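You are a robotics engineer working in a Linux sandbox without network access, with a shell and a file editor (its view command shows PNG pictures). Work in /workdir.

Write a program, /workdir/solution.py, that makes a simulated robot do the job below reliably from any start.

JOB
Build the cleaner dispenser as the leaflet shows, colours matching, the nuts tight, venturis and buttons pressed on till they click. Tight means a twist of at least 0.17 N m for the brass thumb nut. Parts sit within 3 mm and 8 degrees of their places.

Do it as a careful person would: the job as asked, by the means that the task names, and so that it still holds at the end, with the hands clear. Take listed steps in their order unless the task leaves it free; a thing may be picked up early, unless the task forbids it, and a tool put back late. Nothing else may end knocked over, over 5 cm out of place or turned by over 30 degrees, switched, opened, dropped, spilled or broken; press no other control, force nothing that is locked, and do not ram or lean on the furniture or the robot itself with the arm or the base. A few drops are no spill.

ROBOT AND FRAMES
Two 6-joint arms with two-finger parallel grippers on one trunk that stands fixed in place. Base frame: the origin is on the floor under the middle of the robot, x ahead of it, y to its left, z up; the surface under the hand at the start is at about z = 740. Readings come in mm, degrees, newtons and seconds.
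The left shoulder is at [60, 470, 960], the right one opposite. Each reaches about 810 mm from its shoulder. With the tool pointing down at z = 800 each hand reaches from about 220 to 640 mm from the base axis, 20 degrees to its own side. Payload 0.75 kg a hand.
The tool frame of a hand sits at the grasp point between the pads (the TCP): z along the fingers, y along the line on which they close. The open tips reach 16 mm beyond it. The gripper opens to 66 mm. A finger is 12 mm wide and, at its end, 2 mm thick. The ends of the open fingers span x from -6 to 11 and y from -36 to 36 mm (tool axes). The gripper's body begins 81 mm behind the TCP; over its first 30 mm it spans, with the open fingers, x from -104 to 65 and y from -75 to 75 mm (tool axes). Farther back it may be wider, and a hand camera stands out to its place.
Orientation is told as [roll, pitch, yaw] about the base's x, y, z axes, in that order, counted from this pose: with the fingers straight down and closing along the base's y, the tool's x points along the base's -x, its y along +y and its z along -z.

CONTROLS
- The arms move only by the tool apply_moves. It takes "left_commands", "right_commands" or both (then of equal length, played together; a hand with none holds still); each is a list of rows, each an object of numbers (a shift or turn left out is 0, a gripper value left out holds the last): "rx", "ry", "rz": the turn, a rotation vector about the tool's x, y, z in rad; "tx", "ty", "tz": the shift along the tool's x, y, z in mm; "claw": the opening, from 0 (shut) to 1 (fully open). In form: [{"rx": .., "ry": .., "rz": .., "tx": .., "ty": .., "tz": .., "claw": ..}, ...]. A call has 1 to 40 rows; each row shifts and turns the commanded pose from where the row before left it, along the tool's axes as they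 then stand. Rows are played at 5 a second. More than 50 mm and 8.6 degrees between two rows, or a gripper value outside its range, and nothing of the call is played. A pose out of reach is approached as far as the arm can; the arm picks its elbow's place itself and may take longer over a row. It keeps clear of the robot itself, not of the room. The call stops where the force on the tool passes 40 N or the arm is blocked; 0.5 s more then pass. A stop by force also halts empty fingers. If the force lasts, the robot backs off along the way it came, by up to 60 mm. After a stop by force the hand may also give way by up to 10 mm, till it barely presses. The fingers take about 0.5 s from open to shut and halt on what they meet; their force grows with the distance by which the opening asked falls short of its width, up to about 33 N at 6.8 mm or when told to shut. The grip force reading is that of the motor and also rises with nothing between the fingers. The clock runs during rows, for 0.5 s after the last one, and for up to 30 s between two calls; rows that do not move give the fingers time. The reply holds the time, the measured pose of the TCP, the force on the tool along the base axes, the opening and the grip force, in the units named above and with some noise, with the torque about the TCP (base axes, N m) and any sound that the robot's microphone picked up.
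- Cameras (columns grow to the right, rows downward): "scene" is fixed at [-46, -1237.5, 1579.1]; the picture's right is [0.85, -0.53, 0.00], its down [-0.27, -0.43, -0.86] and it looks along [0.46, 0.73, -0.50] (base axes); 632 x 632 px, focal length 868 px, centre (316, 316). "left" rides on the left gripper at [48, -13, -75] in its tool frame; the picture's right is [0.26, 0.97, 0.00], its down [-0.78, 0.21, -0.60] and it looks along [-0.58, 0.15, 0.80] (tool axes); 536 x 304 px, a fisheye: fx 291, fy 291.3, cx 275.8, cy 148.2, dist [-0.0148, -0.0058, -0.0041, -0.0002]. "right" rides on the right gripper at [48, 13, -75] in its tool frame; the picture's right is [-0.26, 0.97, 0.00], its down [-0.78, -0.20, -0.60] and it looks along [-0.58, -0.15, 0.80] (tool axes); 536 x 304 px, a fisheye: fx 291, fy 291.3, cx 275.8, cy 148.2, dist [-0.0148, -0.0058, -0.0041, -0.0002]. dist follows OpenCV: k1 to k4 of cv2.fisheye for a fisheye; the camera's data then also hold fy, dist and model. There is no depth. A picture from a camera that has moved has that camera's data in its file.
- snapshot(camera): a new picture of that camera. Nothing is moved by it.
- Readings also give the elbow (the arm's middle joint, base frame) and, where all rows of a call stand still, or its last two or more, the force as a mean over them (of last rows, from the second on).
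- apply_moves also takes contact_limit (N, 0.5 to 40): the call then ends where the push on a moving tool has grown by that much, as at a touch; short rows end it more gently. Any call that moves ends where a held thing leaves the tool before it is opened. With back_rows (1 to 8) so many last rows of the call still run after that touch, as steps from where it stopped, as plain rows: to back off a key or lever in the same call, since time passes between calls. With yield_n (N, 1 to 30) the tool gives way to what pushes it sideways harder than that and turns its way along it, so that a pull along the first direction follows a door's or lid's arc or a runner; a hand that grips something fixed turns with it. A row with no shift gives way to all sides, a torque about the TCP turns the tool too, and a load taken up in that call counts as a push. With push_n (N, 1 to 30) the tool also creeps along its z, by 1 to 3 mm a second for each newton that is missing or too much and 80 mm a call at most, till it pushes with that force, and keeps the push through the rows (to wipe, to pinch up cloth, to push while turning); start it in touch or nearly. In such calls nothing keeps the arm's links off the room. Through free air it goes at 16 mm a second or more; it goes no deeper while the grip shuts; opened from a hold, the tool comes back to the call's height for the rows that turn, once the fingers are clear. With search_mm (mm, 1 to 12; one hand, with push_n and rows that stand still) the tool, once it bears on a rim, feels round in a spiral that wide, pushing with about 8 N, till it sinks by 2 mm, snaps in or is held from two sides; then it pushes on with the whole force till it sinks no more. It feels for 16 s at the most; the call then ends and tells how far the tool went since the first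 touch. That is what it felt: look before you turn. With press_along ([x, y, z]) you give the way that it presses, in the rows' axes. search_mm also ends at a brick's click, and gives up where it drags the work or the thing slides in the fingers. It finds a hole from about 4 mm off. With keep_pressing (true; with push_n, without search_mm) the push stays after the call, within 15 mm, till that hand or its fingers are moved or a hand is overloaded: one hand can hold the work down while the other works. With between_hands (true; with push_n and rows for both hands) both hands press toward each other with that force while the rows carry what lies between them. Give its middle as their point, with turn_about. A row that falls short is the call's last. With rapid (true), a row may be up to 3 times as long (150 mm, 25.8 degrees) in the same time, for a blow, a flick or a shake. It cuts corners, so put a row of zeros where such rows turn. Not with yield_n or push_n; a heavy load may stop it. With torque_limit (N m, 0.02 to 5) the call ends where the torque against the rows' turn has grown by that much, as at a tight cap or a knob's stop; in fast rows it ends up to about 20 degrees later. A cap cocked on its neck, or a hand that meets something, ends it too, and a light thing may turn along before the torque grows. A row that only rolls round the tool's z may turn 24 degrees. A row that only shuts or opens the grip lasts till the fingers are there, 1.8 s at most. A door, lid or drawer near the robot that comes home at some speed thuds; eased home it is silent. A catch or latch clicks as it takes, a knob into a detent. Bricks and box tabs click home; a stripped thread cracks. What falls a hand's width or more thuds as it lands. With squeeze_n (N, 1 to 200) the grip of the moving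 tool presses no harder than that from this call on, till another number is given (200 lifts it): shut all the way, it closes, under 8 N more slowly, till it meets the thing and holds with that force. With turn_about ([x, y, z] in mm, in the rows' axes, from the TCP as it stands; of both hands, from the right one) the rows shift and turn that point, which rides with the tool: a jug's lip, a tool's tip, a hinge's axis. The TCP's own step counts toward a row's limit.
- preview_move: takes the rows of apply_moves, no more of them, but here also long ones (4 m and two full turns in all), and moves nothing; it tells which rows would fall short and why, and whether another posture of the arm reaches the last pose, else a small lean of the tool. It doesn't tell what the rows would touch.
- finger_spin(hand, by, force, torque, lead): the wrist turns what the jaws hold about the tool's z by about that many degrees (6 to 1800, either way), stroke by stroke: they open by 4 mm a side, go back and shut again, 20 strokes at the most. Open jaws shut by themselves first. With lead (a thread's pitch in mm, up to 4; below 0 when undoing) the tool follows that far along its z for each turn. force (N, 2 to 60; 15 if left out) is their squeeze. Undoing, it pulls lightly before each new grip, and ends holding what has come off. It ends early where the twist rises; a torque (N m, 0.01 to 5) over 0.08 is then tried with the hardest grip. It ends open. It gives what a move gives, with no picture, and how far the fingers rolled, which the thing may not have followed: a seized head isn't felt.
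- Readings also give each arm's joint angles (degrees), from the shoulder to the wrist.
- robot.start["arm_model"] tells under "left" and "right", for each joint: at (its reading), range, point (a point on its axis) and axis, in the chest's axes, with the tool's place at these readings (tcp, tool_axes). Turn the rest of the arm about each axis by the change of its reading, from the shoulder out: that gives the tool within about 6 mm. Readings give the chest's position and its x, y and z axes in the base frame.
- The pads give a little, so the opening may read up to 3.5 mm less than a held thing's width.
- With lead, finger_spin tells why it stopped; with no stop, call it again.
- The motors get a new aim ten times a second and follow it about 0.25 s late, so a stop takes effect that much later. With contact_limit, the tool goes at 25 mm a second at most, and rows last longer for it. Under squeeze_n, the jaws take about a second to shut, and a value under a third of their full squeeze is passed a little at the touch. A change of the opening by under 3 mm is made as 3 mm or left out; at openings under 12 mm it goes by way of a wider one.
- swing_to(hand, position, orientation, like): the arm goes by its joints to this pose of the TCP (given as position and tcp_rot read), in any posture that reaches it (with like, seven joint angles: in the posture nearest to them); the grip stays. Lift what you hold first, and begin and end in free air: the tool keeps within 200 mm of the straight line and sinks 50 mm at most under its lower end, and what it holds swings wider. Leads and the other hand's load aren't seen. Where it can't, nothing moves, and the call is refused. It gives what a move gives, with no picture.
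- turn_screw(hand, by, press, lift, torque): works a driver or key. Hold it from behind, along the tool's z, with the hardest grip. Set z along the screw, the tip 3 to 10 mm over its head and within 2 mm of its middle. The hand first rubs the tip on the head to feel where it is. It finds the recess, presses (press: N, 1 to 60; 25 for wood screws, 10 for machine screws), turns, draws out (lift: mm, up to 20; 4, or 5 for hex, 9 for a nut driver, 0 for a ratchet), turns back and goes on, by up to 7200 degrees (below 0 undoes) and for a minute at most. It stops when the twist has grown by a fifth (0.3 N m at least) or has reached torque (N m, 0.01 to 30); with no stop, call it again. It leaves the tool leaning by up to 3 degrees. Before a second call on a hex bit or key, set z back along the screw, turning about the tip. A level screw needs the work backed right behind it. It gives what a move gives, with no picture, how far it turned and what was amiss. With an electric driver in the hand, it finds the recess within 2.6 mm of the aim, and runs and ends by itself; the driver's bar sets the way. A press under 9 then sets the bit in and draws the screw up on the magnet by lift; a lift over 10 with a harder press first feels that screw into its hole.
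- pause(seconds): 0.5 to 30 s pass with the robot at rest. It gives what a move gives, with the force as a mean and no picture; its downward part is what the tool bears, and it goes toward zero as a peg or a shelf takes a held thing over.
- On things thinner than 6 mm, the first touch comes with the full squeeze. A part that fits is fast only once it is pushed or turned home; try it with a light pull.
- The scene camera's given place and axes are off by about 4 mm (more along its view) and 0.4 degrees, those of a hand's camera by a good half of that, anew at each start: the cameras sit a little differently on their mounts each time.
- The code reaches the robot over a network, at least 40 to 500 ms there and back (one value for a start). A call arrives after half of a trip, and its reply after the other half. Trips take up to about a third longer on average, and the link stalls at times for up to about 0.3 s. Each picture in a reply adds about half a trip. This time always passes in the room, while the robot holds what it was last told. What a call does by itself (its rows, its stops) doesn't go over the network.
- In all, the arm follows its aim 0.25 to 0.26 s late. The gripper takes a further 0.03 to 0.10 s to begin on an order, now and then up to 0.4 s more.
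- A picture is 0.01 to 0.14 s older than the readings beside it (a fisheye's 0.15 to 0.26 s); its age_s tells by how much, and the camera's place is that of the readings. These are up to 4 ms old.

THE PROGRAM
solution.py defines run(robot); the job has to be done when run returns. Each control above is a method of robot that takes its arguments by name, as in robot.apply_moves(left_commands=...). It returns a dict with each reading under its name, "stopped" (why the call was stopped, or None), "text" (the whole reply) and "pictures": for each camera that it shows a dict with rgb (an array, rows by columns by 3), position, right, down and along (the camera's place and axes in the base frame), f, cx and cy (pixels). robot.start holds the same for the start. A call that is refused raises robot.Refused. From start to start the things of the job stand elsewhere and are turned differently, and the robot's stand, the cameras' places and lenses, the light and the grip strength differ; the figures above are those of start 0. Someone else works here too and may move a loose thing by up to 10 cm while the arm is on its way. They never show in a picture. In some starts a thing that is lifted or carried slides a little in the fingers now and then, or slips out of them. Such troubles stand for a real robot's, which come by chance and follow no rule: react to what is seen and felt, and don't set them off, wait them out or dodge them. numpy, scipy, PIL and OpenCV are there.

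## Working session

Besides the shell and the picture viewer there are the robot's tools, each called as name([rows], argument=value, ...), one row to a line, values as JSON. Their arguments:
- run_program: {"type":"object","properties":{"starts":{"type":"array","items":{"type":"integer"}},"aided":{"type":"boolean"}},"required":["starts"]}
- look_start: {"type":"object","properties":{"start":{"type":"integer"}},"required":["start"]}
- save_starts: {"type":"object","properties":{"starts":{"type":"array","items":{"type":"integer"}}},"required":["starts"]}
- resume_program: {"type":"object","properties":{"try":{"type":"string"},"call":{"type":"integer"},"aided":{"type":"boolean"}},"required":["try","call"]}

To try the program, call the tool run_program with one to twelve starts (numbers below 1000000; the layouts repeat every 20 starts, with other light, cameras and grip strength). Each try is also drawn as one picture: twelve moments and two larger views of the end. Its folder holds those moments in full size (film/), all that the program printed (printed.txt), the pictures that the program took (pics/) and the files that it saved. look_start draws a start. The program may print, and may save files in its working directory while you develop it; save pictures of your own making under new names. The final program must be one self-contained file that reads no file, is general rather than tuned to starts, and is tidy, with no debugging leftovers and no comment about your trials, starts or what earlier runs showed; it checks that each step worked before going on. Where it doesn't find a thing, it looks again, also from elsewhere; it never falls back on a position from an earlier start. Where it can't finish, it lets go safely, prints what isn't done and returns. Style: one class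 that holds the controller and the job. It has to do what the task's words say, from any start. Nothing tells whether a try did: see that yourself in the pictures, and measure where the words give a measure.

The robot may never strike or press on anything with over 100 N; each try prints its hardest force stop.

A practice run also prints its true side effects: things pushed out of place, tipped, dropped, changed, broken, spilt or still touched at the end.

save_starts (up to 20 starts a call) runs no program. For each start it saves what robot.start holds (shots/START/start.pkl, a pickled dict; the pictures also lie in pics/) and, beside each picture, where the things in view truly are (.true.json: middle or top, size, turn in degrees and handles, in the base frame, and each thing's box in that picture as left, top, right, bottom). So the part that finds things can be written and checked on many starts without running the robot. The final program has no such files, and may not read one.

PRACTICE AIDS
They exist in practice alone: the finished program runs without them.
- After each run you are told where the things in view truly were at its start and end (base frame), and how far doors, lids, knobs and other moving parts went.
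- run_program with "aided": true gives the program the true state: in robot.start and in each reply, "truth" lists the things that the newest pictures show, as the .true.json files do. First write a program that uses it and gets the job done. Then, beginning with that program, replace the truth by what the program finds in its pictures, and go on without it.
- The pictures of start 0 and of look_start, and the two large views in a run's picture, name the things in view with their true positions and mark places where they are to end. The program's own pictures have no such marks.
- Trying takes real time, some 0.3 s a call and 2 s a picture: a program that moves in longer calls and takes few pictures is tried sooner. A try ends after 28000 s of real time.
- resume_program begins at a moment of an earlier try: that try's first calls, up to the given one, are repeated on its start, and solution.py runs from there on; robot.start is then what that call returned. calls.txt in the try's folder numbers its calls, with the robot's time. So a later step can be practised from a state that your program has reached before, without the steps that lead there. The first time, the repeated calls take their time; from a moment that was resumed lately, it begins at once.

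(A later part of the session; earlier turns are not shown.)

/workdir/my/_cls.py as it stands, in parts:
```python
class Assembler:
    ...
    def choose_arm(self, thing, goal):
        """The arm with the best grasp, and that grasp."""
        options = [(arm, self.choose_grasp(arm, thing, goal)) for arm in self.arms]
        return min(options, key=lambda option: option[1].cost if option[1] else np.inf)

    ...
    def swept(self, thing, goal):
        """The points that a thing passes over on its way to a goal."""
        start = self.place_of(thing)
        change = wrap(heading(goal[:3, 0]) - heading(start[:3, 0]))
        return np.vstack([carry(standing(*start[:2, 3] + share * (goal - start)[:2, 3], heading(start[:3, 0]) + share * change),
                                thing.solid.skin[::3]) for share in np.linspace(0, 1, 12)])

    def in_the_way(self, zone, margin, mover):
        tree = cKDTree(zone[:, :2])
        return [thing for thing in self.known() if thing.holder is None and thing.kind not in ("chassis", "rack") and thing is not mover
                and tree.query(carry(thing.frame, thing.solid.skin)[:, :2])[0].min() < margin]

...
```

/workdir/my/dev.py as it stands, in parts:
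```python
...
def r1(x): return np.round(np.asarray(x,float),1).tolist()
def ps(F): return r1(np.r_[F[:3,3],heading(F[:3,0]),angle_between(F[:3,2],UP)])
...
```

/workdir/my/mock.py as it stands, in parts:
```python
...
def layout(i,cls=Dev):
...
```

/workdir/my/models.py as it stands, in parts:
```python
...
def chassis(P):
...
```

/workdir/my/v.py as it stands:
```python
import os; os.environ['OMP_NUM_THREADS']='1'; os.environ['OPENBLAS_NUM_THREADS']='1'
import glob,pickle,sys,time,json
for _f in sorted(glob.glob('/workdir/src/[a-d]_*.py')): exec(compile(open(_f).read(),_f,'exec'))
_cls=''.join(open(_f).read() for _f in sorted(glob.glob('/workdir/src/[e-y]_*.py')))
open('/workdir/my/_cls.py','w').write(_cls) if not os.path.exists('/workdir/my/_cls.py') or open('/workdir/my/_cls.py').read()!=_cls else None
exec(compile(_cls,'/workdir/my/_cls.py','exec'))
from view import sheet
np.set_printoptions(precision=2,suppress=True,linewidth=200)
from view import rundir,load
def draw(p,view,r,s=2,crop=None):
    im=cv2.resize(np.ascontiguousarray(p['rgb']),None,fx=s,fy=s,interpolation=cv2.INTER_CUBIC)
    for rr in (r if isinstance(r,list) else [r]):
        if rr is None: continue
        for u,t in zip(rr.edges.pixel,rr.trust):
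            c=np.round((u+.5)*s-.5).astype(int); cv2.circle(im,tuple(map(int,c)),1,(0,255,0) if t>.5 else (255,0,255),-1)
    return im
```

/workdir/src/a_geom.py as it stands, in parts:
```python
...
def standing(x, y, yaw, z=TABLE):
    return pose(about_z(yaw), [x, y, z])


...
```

```bash
cd /workdir; cat src/j_fit.py src/k_nut.py src/l_build.py; cat my/dev.py my/whole.py
```

```text
    # ------------------------------------------------------------ fitting

    def off_seat(self, thing, seat):
        """Where a thing is, counted from its seat on the chassis."""
        return inverse(self.chassis.frame @ seat) @ self.place_of(thing)

    def over_seat(self, arm, seat, height):
        """The pose of the tool with the held thing so high over its seat."""
        thing = arm.held
        level = min(height, SEATS["cover"][1] - 4 - seat[2, 3] if thing is self.cover else 0)
        return raised(arm, self.chassis.frame @ seat @ shift(0, 0, level) @ inverse(thing.frame), height - level, thing.frame[:3, 3])

    def check_chassis(self, view):
        if not self.remeasure(view, self.chassis, [6, 6, 0, 0, 0, 2]):
            self.find_chassis(view.arm)
            raise RuntimeError("the chassis has moved")

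    def offer(self, arm, seat, sinks=2.5):
        """Lets the held thing down, feeling around if need be, till it has entered its place. Gives the seat, turned to suit."""
        thing = arm.held
        entry = SEATS[thing.kind][1] - seat[2, 3]
        seat = inverse(self.chassis.frame) @ self.best_release(
            arm, thing, thing.frame, self.chassis.frame @ seat, arm.grasp.width, self.obstacles())[1]
        self.approach(arm, self.over_seat(arm, seat, entry + 9), thing.frame[:3, 3])
        for aside in TRIAL_SHIFTS:
            self.check_chassis(self.inspect(arm))
            trial = shift(*aside, 0) @ seat
            self.align(arm, self.over_seat(arm, trial, entry + 3), thing.frame[:3, 3], 0.7)
            self.insist(self.settle(arm, self.over_seat(arm, trial, entry - 6)))
            if self.off_seat(thing, seat)[2, 3] < entry - sinks:
                return seat
            self.glide(arm, shift(0, 0, 10) @ self.tool(arm), step=6)
        raise RuntimeError(f"the {thing.kind} does not enter its place")

    def lower(self, arm, seat):
        """Lets the held thing down to its seat, shaking it where it catches."""
        for aside in ((0, 0), (2, 0), (-2, 0), (0, 3), (0, -3), (0, 0)):
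            self.insist(self.settle(arm, self.over_seat(arm, shift(*aside, 0) @ seat, -1.5)))
            if self.off_seat(arm.held, seat)[2, 3] < 2:
                return
        if self.off_seat(arm.held, seat)[2, 3] > 6:
            raise RuntimeError(f"the {arm.held.kind} does not go down")

    def press_home(self, arm):
        """Presses down, harder and harder, till it clicks."""
        angles = arm.angles
        for force in PRESSING_FORCES[:3] if arm.held else PRESSING_FORCES:
            if self.has_clicked() or self.swing(arm, pressing_aim(arm, angles, force)):
                break

    def press_on_top(self, thing):
        """Presses on a part with the fingertips of the handier arm."""
        height, opening, azimuths = PRESS_POINTS[thing.kind]
        obstacles = self.obstacles([thing])

        def touch(azimuth, tilt, above):
            return levelled(self.place_of(thing), self.place_of(thing)[2, 3] + height + above) @ pose(leaning(azimuth, tilt), [0, 0, 0]) @ shift(*-FINGERTIP)

        cost, arm, way = min(((self.pose_cost(arm, touch(*way, 0), opening - 13, obstacles) + way[1] / 2, arm, way)
                              for arm in self.arms for way in product(azimuths, range(0, 25, 4))), key=lambda option: option[0])
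        if cost == np.inf:
            raise RuntimeError(f"no way to press the {thing.kind}")
        self.take_turn(arm)
        self.approach(arm, raised(arm, touch(*way, 0), 25, FINGERTIP), FINGERTIP, opening)
        view = self.look(arm)
        self.check_chassis(view)
        self.measure(view, thing)
        self.align(arm, raised(arm, touch(*way, 0), 14, FINGERTIP), FINGERTIP, 1.0)
        self.insist(self.settle(arm, raised(arm, touch(*way, 0), -3, FINGERTIP)))
        self.press_home(arm)
        self.relax(arm)
        self.lift_off(arm)

    def has_clicked(self):
        return any(word in line for line in self.heard.splitlines() if line.startswith("heard") for word in ("snap", "click"))

    def leave_seated(self, arm, seat):
        """Lets go of a thing on its seat and looks whether it sits there."""
        thing = arm.held
        self.relax(arm)
        self.let_go(arm, self.chassis, seat, [0.7, 0.7, 0.5, 1, 1, 0.1 if thing.kind in ROUND_KINDS else 1])
        thing.solid = make_solid(pieces_of("seated piston" if thing.kind == "piston" else thing.kind, thing.colour))
        for swerve in (None, 35, -35):
            view = self.look(arm) if swerve is None else self.look_at(arm, carry(self.chassis.frame, seat[:3, 3]), 150, 5, swerve)
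            self.measure(view, self.chassis)
            seen = self.share_shown(view, thing) > 0.6 if thing.kind == "piston" else self.remeasure(view, thing, [2, 2, 5, 6, 6, 0])
            off = self.off_seat(thing, seat)
            thing.seated = bool(seen) and np.linalg.norm(off[:3, 3]) < 2.5 and angle_between(off[:3, 2], UP) < 6
            if thing.seated:
                return
        thing.solid = make_solid(pieces_of(thing.kind, thing.colour))
        if not self.remeasure(view, thing, [5, 5, 12, 12, 12, 5]):
            self.lose(thing)
            self.upset = True
        raise RuntimeError(f"the {thing.kind} does not sit in its place")

    def fetch(self, arm, parts, seat):
        """Takes up the handiest of some parts, or the one that lies amiss on the chassis."""
        amiss = [thing for thing in parts if thing.holder is self.chassis]
        if parts[0] is self.cover and not amiss:
            self.draw_cover_near()
        for thing in parts:
            self.seek(thing)
        options = [(thing, self.choose_grasp(arm, thing, self.chassis.frame @ seat)) for thing in amiss or parts]
        thing, grasp = min(options, key=lambda option: option[1].cost if option[1] else np.inf)
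        if grasp is None:
            raise RuntimeError(f"no way to take the {thing.kind}")
        self.take_turn(arm)
        self.pick(arm, thing, grasp)

    def seat_for(self, kind, x):
        if kind == "tip":
            venturi = min((thing for thing in self.things if thing.kind == "venturi"), key=lambda thing: abs(thing.frame[0, 3] - x))
            return shift(*carry(venturi.frame, [0, 0, 32])[:2], SEATS[kind][0])
        return shift(x, VENTURI_ROW if kind == "venturi" else VALVE_ROW, SEATS[kind][0] + THREAD_LENGTH * (kind == "nut"))

    def seat_part(self, parts, seat):
        """Brings one of some like parts to its seat."""
        arm = self.arm_for(parts[0])
        if not arm.held:
            self.fetch(arm, parts, seat)
        self.heard = ""
        seat = self.offer(arm, seat)
        self.lower(arm, seat)
        if arm.held.kind in PRESS_POINTS and arm.grasp.tilt < 10:
            self.press_home(arm)
        self.leave_seated(arm, seat)

    def install(self, kind, colour, x):
        """One step of the leaflet."""
        parts = [thing for thing in self.things if (thing.kind, thing.colour) == (kind, colour) and not thing.fitted]
        if not any(thing.seated for thing in parts):
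            self.seat_part(parts, self.seat_for(kind, x))
        thing = max(parts, key=lambda thing: thing.seated)
        if kind in PRESS_POINTS and not self.has_clicked():
            self.press_on_top(thing)
            self.insist(not self.has_clicked() and f"the {kind} has not clicked")
        if kind == "nut":
            self.tighten(thing)
        thing.fitted = True

    # ------------------------------------------------------------ tightening

    def around_nut(self, arm, nut, degrees, above=0.0):
        """The tool at a nut, rolled clockwise. Only the wrist's joints have to move to keep the pads' middle on the nut."""
        wrist = carry(self.place_of(nut), (WRIST + FINGERTIP[2] + 3.5 + above) * UP)
        axes = leaning(bearing(arm, wrist), 0) @ about_z(degrees) @ turn([0, -PAD[0] / (WRIST + PAD[2]), 0])
        return pose(axes, wrist + WRIST * axes[:, 2])

    def roll_aim(self, arm, nut, degrees, above=0.0):
        tool = self.around_nut(arm, nut, degrees, above)
        return aim_for(arm, self.angles_for(arm, tool, upright_angles(arm, tool)), 0)

    def grip_nut(self, arm, nut, degrees):
        """Rolls the open fingers to an angle above a nut, looks how far it has got and grips it."""
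        self.insist(self.swing(arm, self.roll_aim(arm, nut, degrees, 20)))
        self.loosen(self.chassis, [1, 1, 0, 0, 0, 0.4])
        self.loosen(nut, [0, 0, 1, 0, 0, 0])
        if not self.measure(self.look(arm), nut):
            raise RuntimeError("the nut is not to be seen on its stud")
        self.align(arm, self.around_nut(arm, nut, degrees), PAD, 1.6)
        self.set_fingers(arm, 0)
        if abs(arm.opening - NUT_WIDTH) > 2:
            raise RuntimeError("the fingers did not close on the nut")

    def turn_nut(self, arm, nut, sweep, limit):
        """One stroke of the wrist, so many degrees to either side. Tells whether the twist has reached a limit (N m)."""
        self.grip_nut(arm, nut, -sweep)
        aims = [self.roll_aim(arm, nut, degrees) for degrees in np.linspace(-sweep, sweep, 41)[1:]]
        stopped = self.play_aims(arm, aims, rest=0, torque_limit=limit)
        reached = "torque" in (stopped or "") or arm.torque[2] > limit + WRIST_FRICTION
        self.relax(arm)
        self.set_fingers(arm, room_for(NUT_WIDTH))
        self.glide(arm, shift(0, 0, 20) @ self.tool(arm), step=15)
        self.insist(not reached and stopped)
        return reached

    def tighten(self, nut):
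        """Runs a nut down in long strokes, and pulls it tight in slow ones."""
        arm = min(self.arms, key=lambda arm: strain(arm, self.around_nut(arm, nut, 0)))
        self.take_turn(arm)
        self.approach(arm, self.around_nut(arm, nut, 0, 25), PAD, room_for(NUT_WIDTH))
        self.check_chassis(self.look(arm))
        for stroke in range(12):
            bears = self.turn_nut(arm, nut, LONG_STROKE, SNUG) or stroke > 7
            tight = bears and any(self.turn_nut(arm, nut, SLOW_STROKE, twist) for twist in TIGHT)
            if tight and nut.frame[2, 3] < SEATS["nut"][0] + 4:
                return
        raise RuntimeError("the nut does not get tight")

    # ------------------------------------------------------------ the job

    def build(self):
        steps = list(STEPS)
        try:
            self.persist(self.get_ready)
            self.persist(self.draw_chassis_near)
            for arm in self.arms:
                self.persist(self.calibrate, arm, CALIBRATION_VIEWS[1:3])
            while steps:
                self.persist(self.install, *steps[0])
                steps.pop(0)
            print("The dispenser is built.")
        except RuntimeError as failure:
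            print(f"Stopped: {failure}. Not done:", ", ".join(f"{colour} {kind}" for kind, colour, _ in steps))
        for arm in self.arms:
            with suppress(RuntimeError):
                self.persist(self.retire, arm)

    def retire(self, arm):
        """Puts down what a hand still holds and takes it off the work."""
        if arm.held:
            self.take_turn(arm)
            self.set_down(arm, self.free_places(arm, arm.held, np.empty((0, 3)))[0])
        self.park(arm)
"""dev harness: logging, checkpoints, truth comparison"""
from v import *
import traceback,copy
class Proxy:
    def __init__(s,robot,n=0): s._r=robot; s.n=n; s.start=robot.start; s.Refused=robot.Refused; s.truth={}; s.t=0
    def __getattr__(s,name):
        f=getattr(s._r,name)
        def g(**k):
            s.n+=1; r=f(**k); s.t=r.get('time',s.t)
            if name!='snapshot': s.last=r
            if r.get('truth'): s.truth=r['truth']
            return r
        return g
def r1(x): return np.round(np.asarray(x,float),1).tolist()
def ps(F): return r1(np.r_[F[:3,3],heading(F[:3,0]),angle_between(F[:3,2],UP)])
class Dev(Assembler):
    pics=None; verbose=1
    def log(s,*a): print(f'[{s.robot.n} {s.robot.t:.0f}s]',*a,flush=True)
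    def call(s,control,**k):
        r=super().call(control,**k)
        odd=[l for l in r['text'].split('\n') if any(w in l.lower() for w in('snap ','click','sound','thud','crack','stopped','left the','reach','heard','sank','roll','twist'))]
        if odd or r['stopped']: s.log(control,'|',r['stopped'],'|',' / '.join(odd)[:400])
        if control=='snapshot': s._p=r['pictures'][k['camera']]
        return r
    def look(s,arm):
        v=super().look(arm); v.rec=dict(s._p,cam=arm.hand,tag=str(s.robot.n),C=s.camera(arm),mount=arm.mount,opening=arm.opening,balance=v.balance,angles=arm.angles,fits=[],things=[(t.kind,t.colour,s.place_of(t)) for t in s.known()]); v.rec['png']=cv2.imencode('.png',np.asarray(v.rec.pop('rgb')))[1]; s.pics.append(v.rec); return v
    def measure(s,view,thing,*a):
        b=s.place_of(thing); bt=s.tool(view.arm); r=super().measure(view,thing,*a)
        if r: view.rec['fits'].append((r.edges.pixel,r.trust)); view.rec['C']=s.camera(view.arm)
        if s.verbose>1 and not(s._surveying and getattr(s,'_adopting',0)==0): 
            c=lambda T,F:carry(inverse(T)@F,thing.solid.middle)
            s.log('  see',len(s.pics)-1,thing.kind,thing.colour,None if r is None else (round(r.quality,2),round(r.support),round(r.surprise,1)),'d(tool)',r1(c(s.tool(view.arm),s.place_of(thing))-c(bt,b)))
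        return r
    _surveying=False
    def survey(s,*a):
        s._surveying=True
        try: super().survey(*a)
        finally: s._surveying=False; s.log('  surveyed to pic',len(s.pics),'missing',[t.kind+' '+t.colour for t in s.things if t.frame is None])
    def adopt(s,*a):
        s._adopting=1
        try: super().adopt(*a)
        finally: s._adopting=0
    def pick(s,arm,thing,grasp):
        s.log('pick',arm.hand,thing.kind,thing.colour,ps(s.place_of(thing)),'tilt',grasp.tilt,'w',grasp.width,'cost',round(grasp.cost,1)); super().pick(arm,thing,grasp); s.log('  held',arm.opening,'pt',r1(carry(thing.frame,grasp.point)))
    def drag_chassis(s,arm,g,goal):
        s.log('drag',arm.hand,g.tilt,g.point[0],ps(s.chassis.frame)); super().drag_chassis(arm,g,goal); s.log('  dragged',ps(s.chassis.frame))
    def find_chassis(s,arm): super().find_chassis(arm); s.log('  found',ps(s.chassis.frame))
    def set_down(s,arm,place): s.log('set_down',ps(place)); t=arm.held; super().set_down(arm,place); s.log('  lies',t.frame is not None and ps(t.frame))
    _seat=None
    def rel(s,t):
        o=s.off_seat(t,s._seat); q=s._seat[:3,:3]
        return r1(np.r_[q@o[:3,3],np.degrees(q@pose_twist(o)[3:])])
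    def over_seat(s,arm,seat,h):
        if s._seat is None or abs(s._seat[2,3]-seat[2,3])>.1 or np.linalg.norm((s._seat-seat)[:2,3])>6 or np.abs(s._seat-seat)[:3,:3].max()>.01: s._seat=seat
        return super().over_seat(arm,seat,h)
    def settle(s,arm,goal,learning=0.0):
        a0=arm.angles; want=s.angles_for(arm,goal,a0); r=super().settle(arm,goal,learning); d=lambda x:np.degrees(x).round(2)
        if s.verbose>2: print('      trav',d(want-a0),'miss',d(arm.angles-want),'lag',d(arm.lag))
        if s.verbose>1: s.log('    settle miss',r1(-s.miss(arm,goal,PAD)),*(('rel',s.rel(arm.held)) if arm.held and s._seat is not None else ()))
        return r
    def swing(s,arm,aim,**k):
        r=super().swing(arm,aim,**k)
        if s._twisting: s._tz+=(arm.torque[2],)
        if s._pressing: s.log('    press',r1(s.tool(arm)[:3,3]-s._p0),s.robot.last[arm.hand+'_contact_force'])
        return r
    _pressing=False
    def press_home(s,arm):
        s._pressing=True; s._p0=s.tool(arm)[:3,3]
        try: return super().press_home(arm)
        finally: s._pressing=False
    def leave_seated(s,arm,seat):
        t=arm.held; s._seat=seat; s.log('  leaving',s.rel(t))
        try: super().leave_seated(arm,seat)
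        finally: s.log('  left',t.kind,t.colour,t.frame is not None and s.rel(t)); s._seat=None
    def play_aims(s,arm,aims,**k):
        r=super().play_aims(arm,aims,**k)
        if 'torque_limit' in k: s.log('    turned to',r1(np.degrees(arm.angles[5])),'lim',k['torque_limit'],'Tz',arm.torque[2],'open',arm.opening,'in tool',r1(carry(inverse(s.tool(arm))@s.place_of(s._nut),9*UP)),s.robot.last[arm.hand+'_contact_force'])
        return r
    _twisting=False; _tz=()
    def grip_nut(s,arm,nut,deg):
        s._nut=nut; super().grip_nut(arm,nut,deg); s._tz=(); s.log('    nut',r1(nut.frame[:3,3]),'chassis',ps(s.chassis.frame),'in tool',r1(carry(inverse(s.tool(arm))@s.place_of(nut),9*UP)))
    def persist(s,step,*a):
        name=step.__name__+''.join('_'+str(getattr(x,'hand',x)) for x in a if not isinstance(x,list))
        s.log('STEP',name); r=super().persist(step,*a); s.save(name); return r
    def recover(s):
        s.log('RECOVER',[(a.hand,a.opening,a.held and a.held.kind) for a in s.arms],'pic',len(s.pics)); super().recover()
    def save(s,name):
        st={k:v for k,v in vars(s).items() if k not in('robot','pics','_p','_nut')}
        pickle.dump((s.robot.n,st),open(f'ck_{name}.pkl','wb')); s.log('CK',name,'pic',len(s.pics))
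    def truth(s,*kinds):
        for t in s.robot.truth if isinstance(s.robot.truth,list) else []:
            if any(k in t['name'] for k in kinds): print('     T',t['name'],t['centre'],t.get('foot_top_z'),t.get('yaw'),t.get('tilt'))
def begin(robot,ck=None,cls=Dev):
    if ck is None: J=cls(Proxy(robot))
    else:
        n,st=pickle.load(open(rundir(ck[0])+f'/ck_{ck[1]}.pkl','rb')); J=cls.__new__(cls); J.__dict__.update(st); J.robot=Proxy(robot,n)
        for t in J.things: t.solid=make_solid(pieces_of('seated piston' if t.kind=='piston' and (t.fitted or getattr(t,'seated',0)) else t.kind,t.colour)); t.__dict__.setdefault('last',None); t.__dict__.setdefault('seated',t.fitted)
    J.pics=[]; return J
def guarded(J,f):
    t0=time.time(); out=sys.stdout; sys.stdout=open('log.txt','w')
    try: f()
    except Exception: traceback.print_exc(file=sys.stdout)
    J.log('real',round(time.time()-t0),'cpu',round(time.process_time()),'MB',__import__('resource').getrusage(0).ru_maxrss//1024)
    sys.stdout.close(); sys.stdout=out; L=open('log.txt').read().split('\n'); print(sum(l.startswith('setback') for l in L),'setbacks;',*[l[:90] for l in L if l.startswith(('Stopped','The disp','Traceback'))])
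    pickle.dump(dict(pics=J.pics,start=J.robot.start),open('dev.pkl','wb'))
import sys; sys.path.insert(0,'/workdir/my')
from dev import *
def run(robot):
    J=begin(robot); J.verbose=2
    guarded(J,J.build)
```

```bash
cd /workdir; cat my/mock.py my/truth.py my/v.py my/build.py; ls shots | head -30; ls shots/0 shots/0/pics 2>/dev/null
```

```text
"""planner check over the 20 layouts, no simulation"""
from dev import *
from truth import truth
KIND={'chassis':'chassis','cover':'cover','venturi':'venturi','piston':'piston','tip':'tip','spring':'spring','button':'button'}
def layout(i,cls=Dev):
    S=pickle.load(open(f'/workdir/shots/{i}/start.pkl','rb')); J=cls(SimpleNamespace(start=S,n=0,t=0))
    for t in truth(i):
        w=t['name'].split(); kind=w[-1]; F=standing(*t['centre'][:2],t['yaw'],743 if kind=='tip' else 740)
        F=F@shift(8,-2,0) if kind=='chassis' else F@shift(0,7,0) if kind=='venturi' else F
        for th in J.things:
            if th.kind==kind and th.frame is None and (th.colour==w[0] or w[0] not in HUES): th.frame=F; break
    tips=[t for t in J.known() if t.kind=='tip']
    if len(tips)==3: J.rack.frame=standing(*np.mean([t.frame[:2,3] for t in tips],0),heading(tips[0].frame[:3,0]))
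    return J
import json, numpy as np
def truth(i):
    T={}
    for c in ['scene','left','right']:
        for t in json.load(open(f'shots/{i}/pics/000_{c}.true.json'))['things']:
            T[(t['name'],tuple(t['centre']))]=t
    return list(T.values())
if __name__=='__main__':
    import collections
    A=collections.defaultdict(list)
    for i in range(20):
        for t in truth(i):
            A[t['name']].append(t['centre']+[t['yaw']]+t['size']+t['foot_top_z'])
            ex=set(t)-{'name','centre','size','yaw','tilt','foot_top_z','box'}
            if ex: print(t)
    for k,v in A.items():
        v=np.array(v); print(k,len(v),v.min(0),v.max(0))
    print(np.array(A['dispenser chassis'])[:,:4])
    print(np.array(A['venturi'])[:,:4].T)
    print(np.array(A['valve cover'])[:,:4].T)
import os; os.environ['OMP_NUM_THREADS']='1'; os.environ['OPENBLAS_NUM_THREADS']='1'
import glob,pickle,sys,time,json
for _f in sorted(glob.glob('/workdir/src/[a-d]_*.py')): exec(compile(open(_f).read(),_f,'exec'))
_cls=''.join(open(_f).read() for _f in sorted(glob.glob('/workdir/src/[e-y]_*.py')))
open('/workdir/my/_cls.py','w').write(_cls) if not os.path.exists('/workdir/my/_cls.py') or open('/workdir/my/_cls.py').read()!=_cls else None
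exec(compile(_cls,'/workdir/my/_cls.py','exec'))
from view import sheet
np.set_printoptions(precision=2,suppress=True,linewidth=200)
from view import rundir,load
def draw(p,view,r,s=2,crop=None):
    im=cv2.resize(np.ascontiguousarray(p['rgb']),None,fx=s,fy=s,interpolation=cv2.INTER_CUBIC)
    for rr in (r if isinstance(r,list) else [r]):
        if rr is None: continue
        for u,t in zip(rr.edges.pixel,rr.trust):
            c=np.round((u+.5)*s-.5).astype(int); cv2.circle(im,tuple(map(int,c)),1,(0,255,0) if t>.5 else (255,0,255),-1)
    return im
import glob,sys
src=lambda p:[open(f).read() for f in sorted(glob.glob('/workdir/src/'+p))]
text='"""Builds the cleaner dispenser with two arms, guided by the hand cameras."""\n\n'
text+='\n\n\n'.join(s.strip('\n') for s in src('[a-d]_*.py'))+'\n\n\n'
text+='\n\n'.join(s.strip('\n') for s in src('[e-y]_*.py'))+'\n\n\ndef run(robot):\n    Assembler(robot).build()\n'
compile(text,'solution','exec')
open(sys.argv[1] if len(sys.argv)>1 else '/workdir/solution.py','w').write(text); print(text.count('\n'),'lines')
0
1
10
11
12
13
14
15
16
17
18
19
2
3
4
5
6
7
8
9
shots/0:
pics
start.pkl

shots/0/pics:
000_left.json
000_left.png
000_left.true.json
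000_right.json
000_right.png
000_right.true.json
000_scene.json
000_scene.png
000_scene.true.json
```

```bash
cd /workdir; sed -i "s#open(f'shots/#open(f'/workdir/shots/#" my/truth.py; cat > my/t50.py <<'E'
from mock import *
for i in range(20):
    J=layout(i); goal=standing(*BUILD_PLACE,-90)
    arm,g=J.choose_arm(J.chassis,goal)
    bl=J.in_the_way(J.swept(J.chassis,goal),16,J.chassis)
    print(i,ps(J.chassis.frame),arm.hand,g and (g.tilt,round(g.cost,1)),[(t.kind,r1(t.frame[:2,3])) for t in bl])
E
cd my; time python3 t50.py
```

```text
0 [559.6, -101.2, 740.0, -79.0, 0.0] right (4, np.float64(3.2)) [('venturi', [398.0, 61.5]), ('venturi', [444.0, 117.3])]
1 [552.1, -1.2, 740.0, -82.0, 0.0] right (24, np.float64(9.6)) [('venturi', [375.0, 140.7]), ('spring', [362.0, -127.0]), ('button', [410.0, -171.0])]
2 [535.1, -13.2, 740.0, -82.0, 0.0] right (20, np.float64(6.9)) [('venturi', [380.9, 145.7])]
3 [559.9, -31.2, 740.0, -70.0, 0.0] right (16, np.float64(5.5)) [('venturi', [365.9, 124.9]), ('spring', [328.0, -165.0])]
4 [519.3, -21.2, 740.0, -81.0, 0.0] right (12, np.float64(4.8)) [('venturi', [364.4, 138.4])]
5 [563.0, -39.2, 740.0, -76.0, 0.0] right (16, np.float64(5.7)) [('spring', [390.0, -191.0]), ('button', [402.0, -144.0])]
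6 [542.7, -52.1, 740.0, -85.0, 0.0] right (12, np.float64(4.5)) [('venturi', [410.9, 178.7])]
7 [558.9, -100.6, 740.0, -98.0, 0.0] right (8, np.float64(4.0)) [('venturi', [494.9, 93.1]), ('venturi', [386.0, 73.6])]
8 [559.0, -28.2, 740.0, -105.0, 0.0] left (32, np.float64(13.8)) [('venturi', [385.0, 158.8]), ('spring', [403.0, -150.0])]
9 [568.4, -104.2, 740.0, -73.0, 0.0] right (8, np.float64(3.2)) [('venturi', [388.5, 3.4]), ('venturi', [385.0, 72.2])]
10 [532.1, -31.0, 740.0, -89.0, 0.0] right (16, np.float64(5.9)) [('spring', [405.0, -120.0]), ('spring', [350.0, -172.0])]
11 [546.3, -7.8, 740.0, -111.0, 0.0] left (24, np.float64(8.3)) []
12 [505.6, -16.0, 740.0, -108.0, 0.0] left (16, np.float64(5.8)) []
13 [542.1, -19.3, 740.0, -104.0, 0.0] left (28, np.float64(10.8)) [('venturi', [368.0, 86.5])]
14 [545.1, -26.2, 740.0, -75.0, 0.0] right (16, np.float64(5.4)) []
15 [549.9, -25.6, 740.0, -98.0, 0.0] right (28, np.float64(12.1)) [('venturi', [366.0, 85.4])]
16 [501.6, -13.0, 740.0, -108.0, 0.0] left (16, np.float64(5.3)) []
17 [503.0, -61.2, 740.0, -105.0, 0.0] right (4, np.float64(4.2)) []
18 [523.3, -33.3, 740.0, -103.0, 0.0] right (20, np.float64(8.4)) []
19 [544.4, -40.1, 740.0, -87.0, 0.0] right (16, np.float64(5.7)) [('venturi', [462.2, 157.8]), ('spring', [391.0, -168.0])]
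real	0m2.135s
user	0m1.761s
sys	0m0.177s
```

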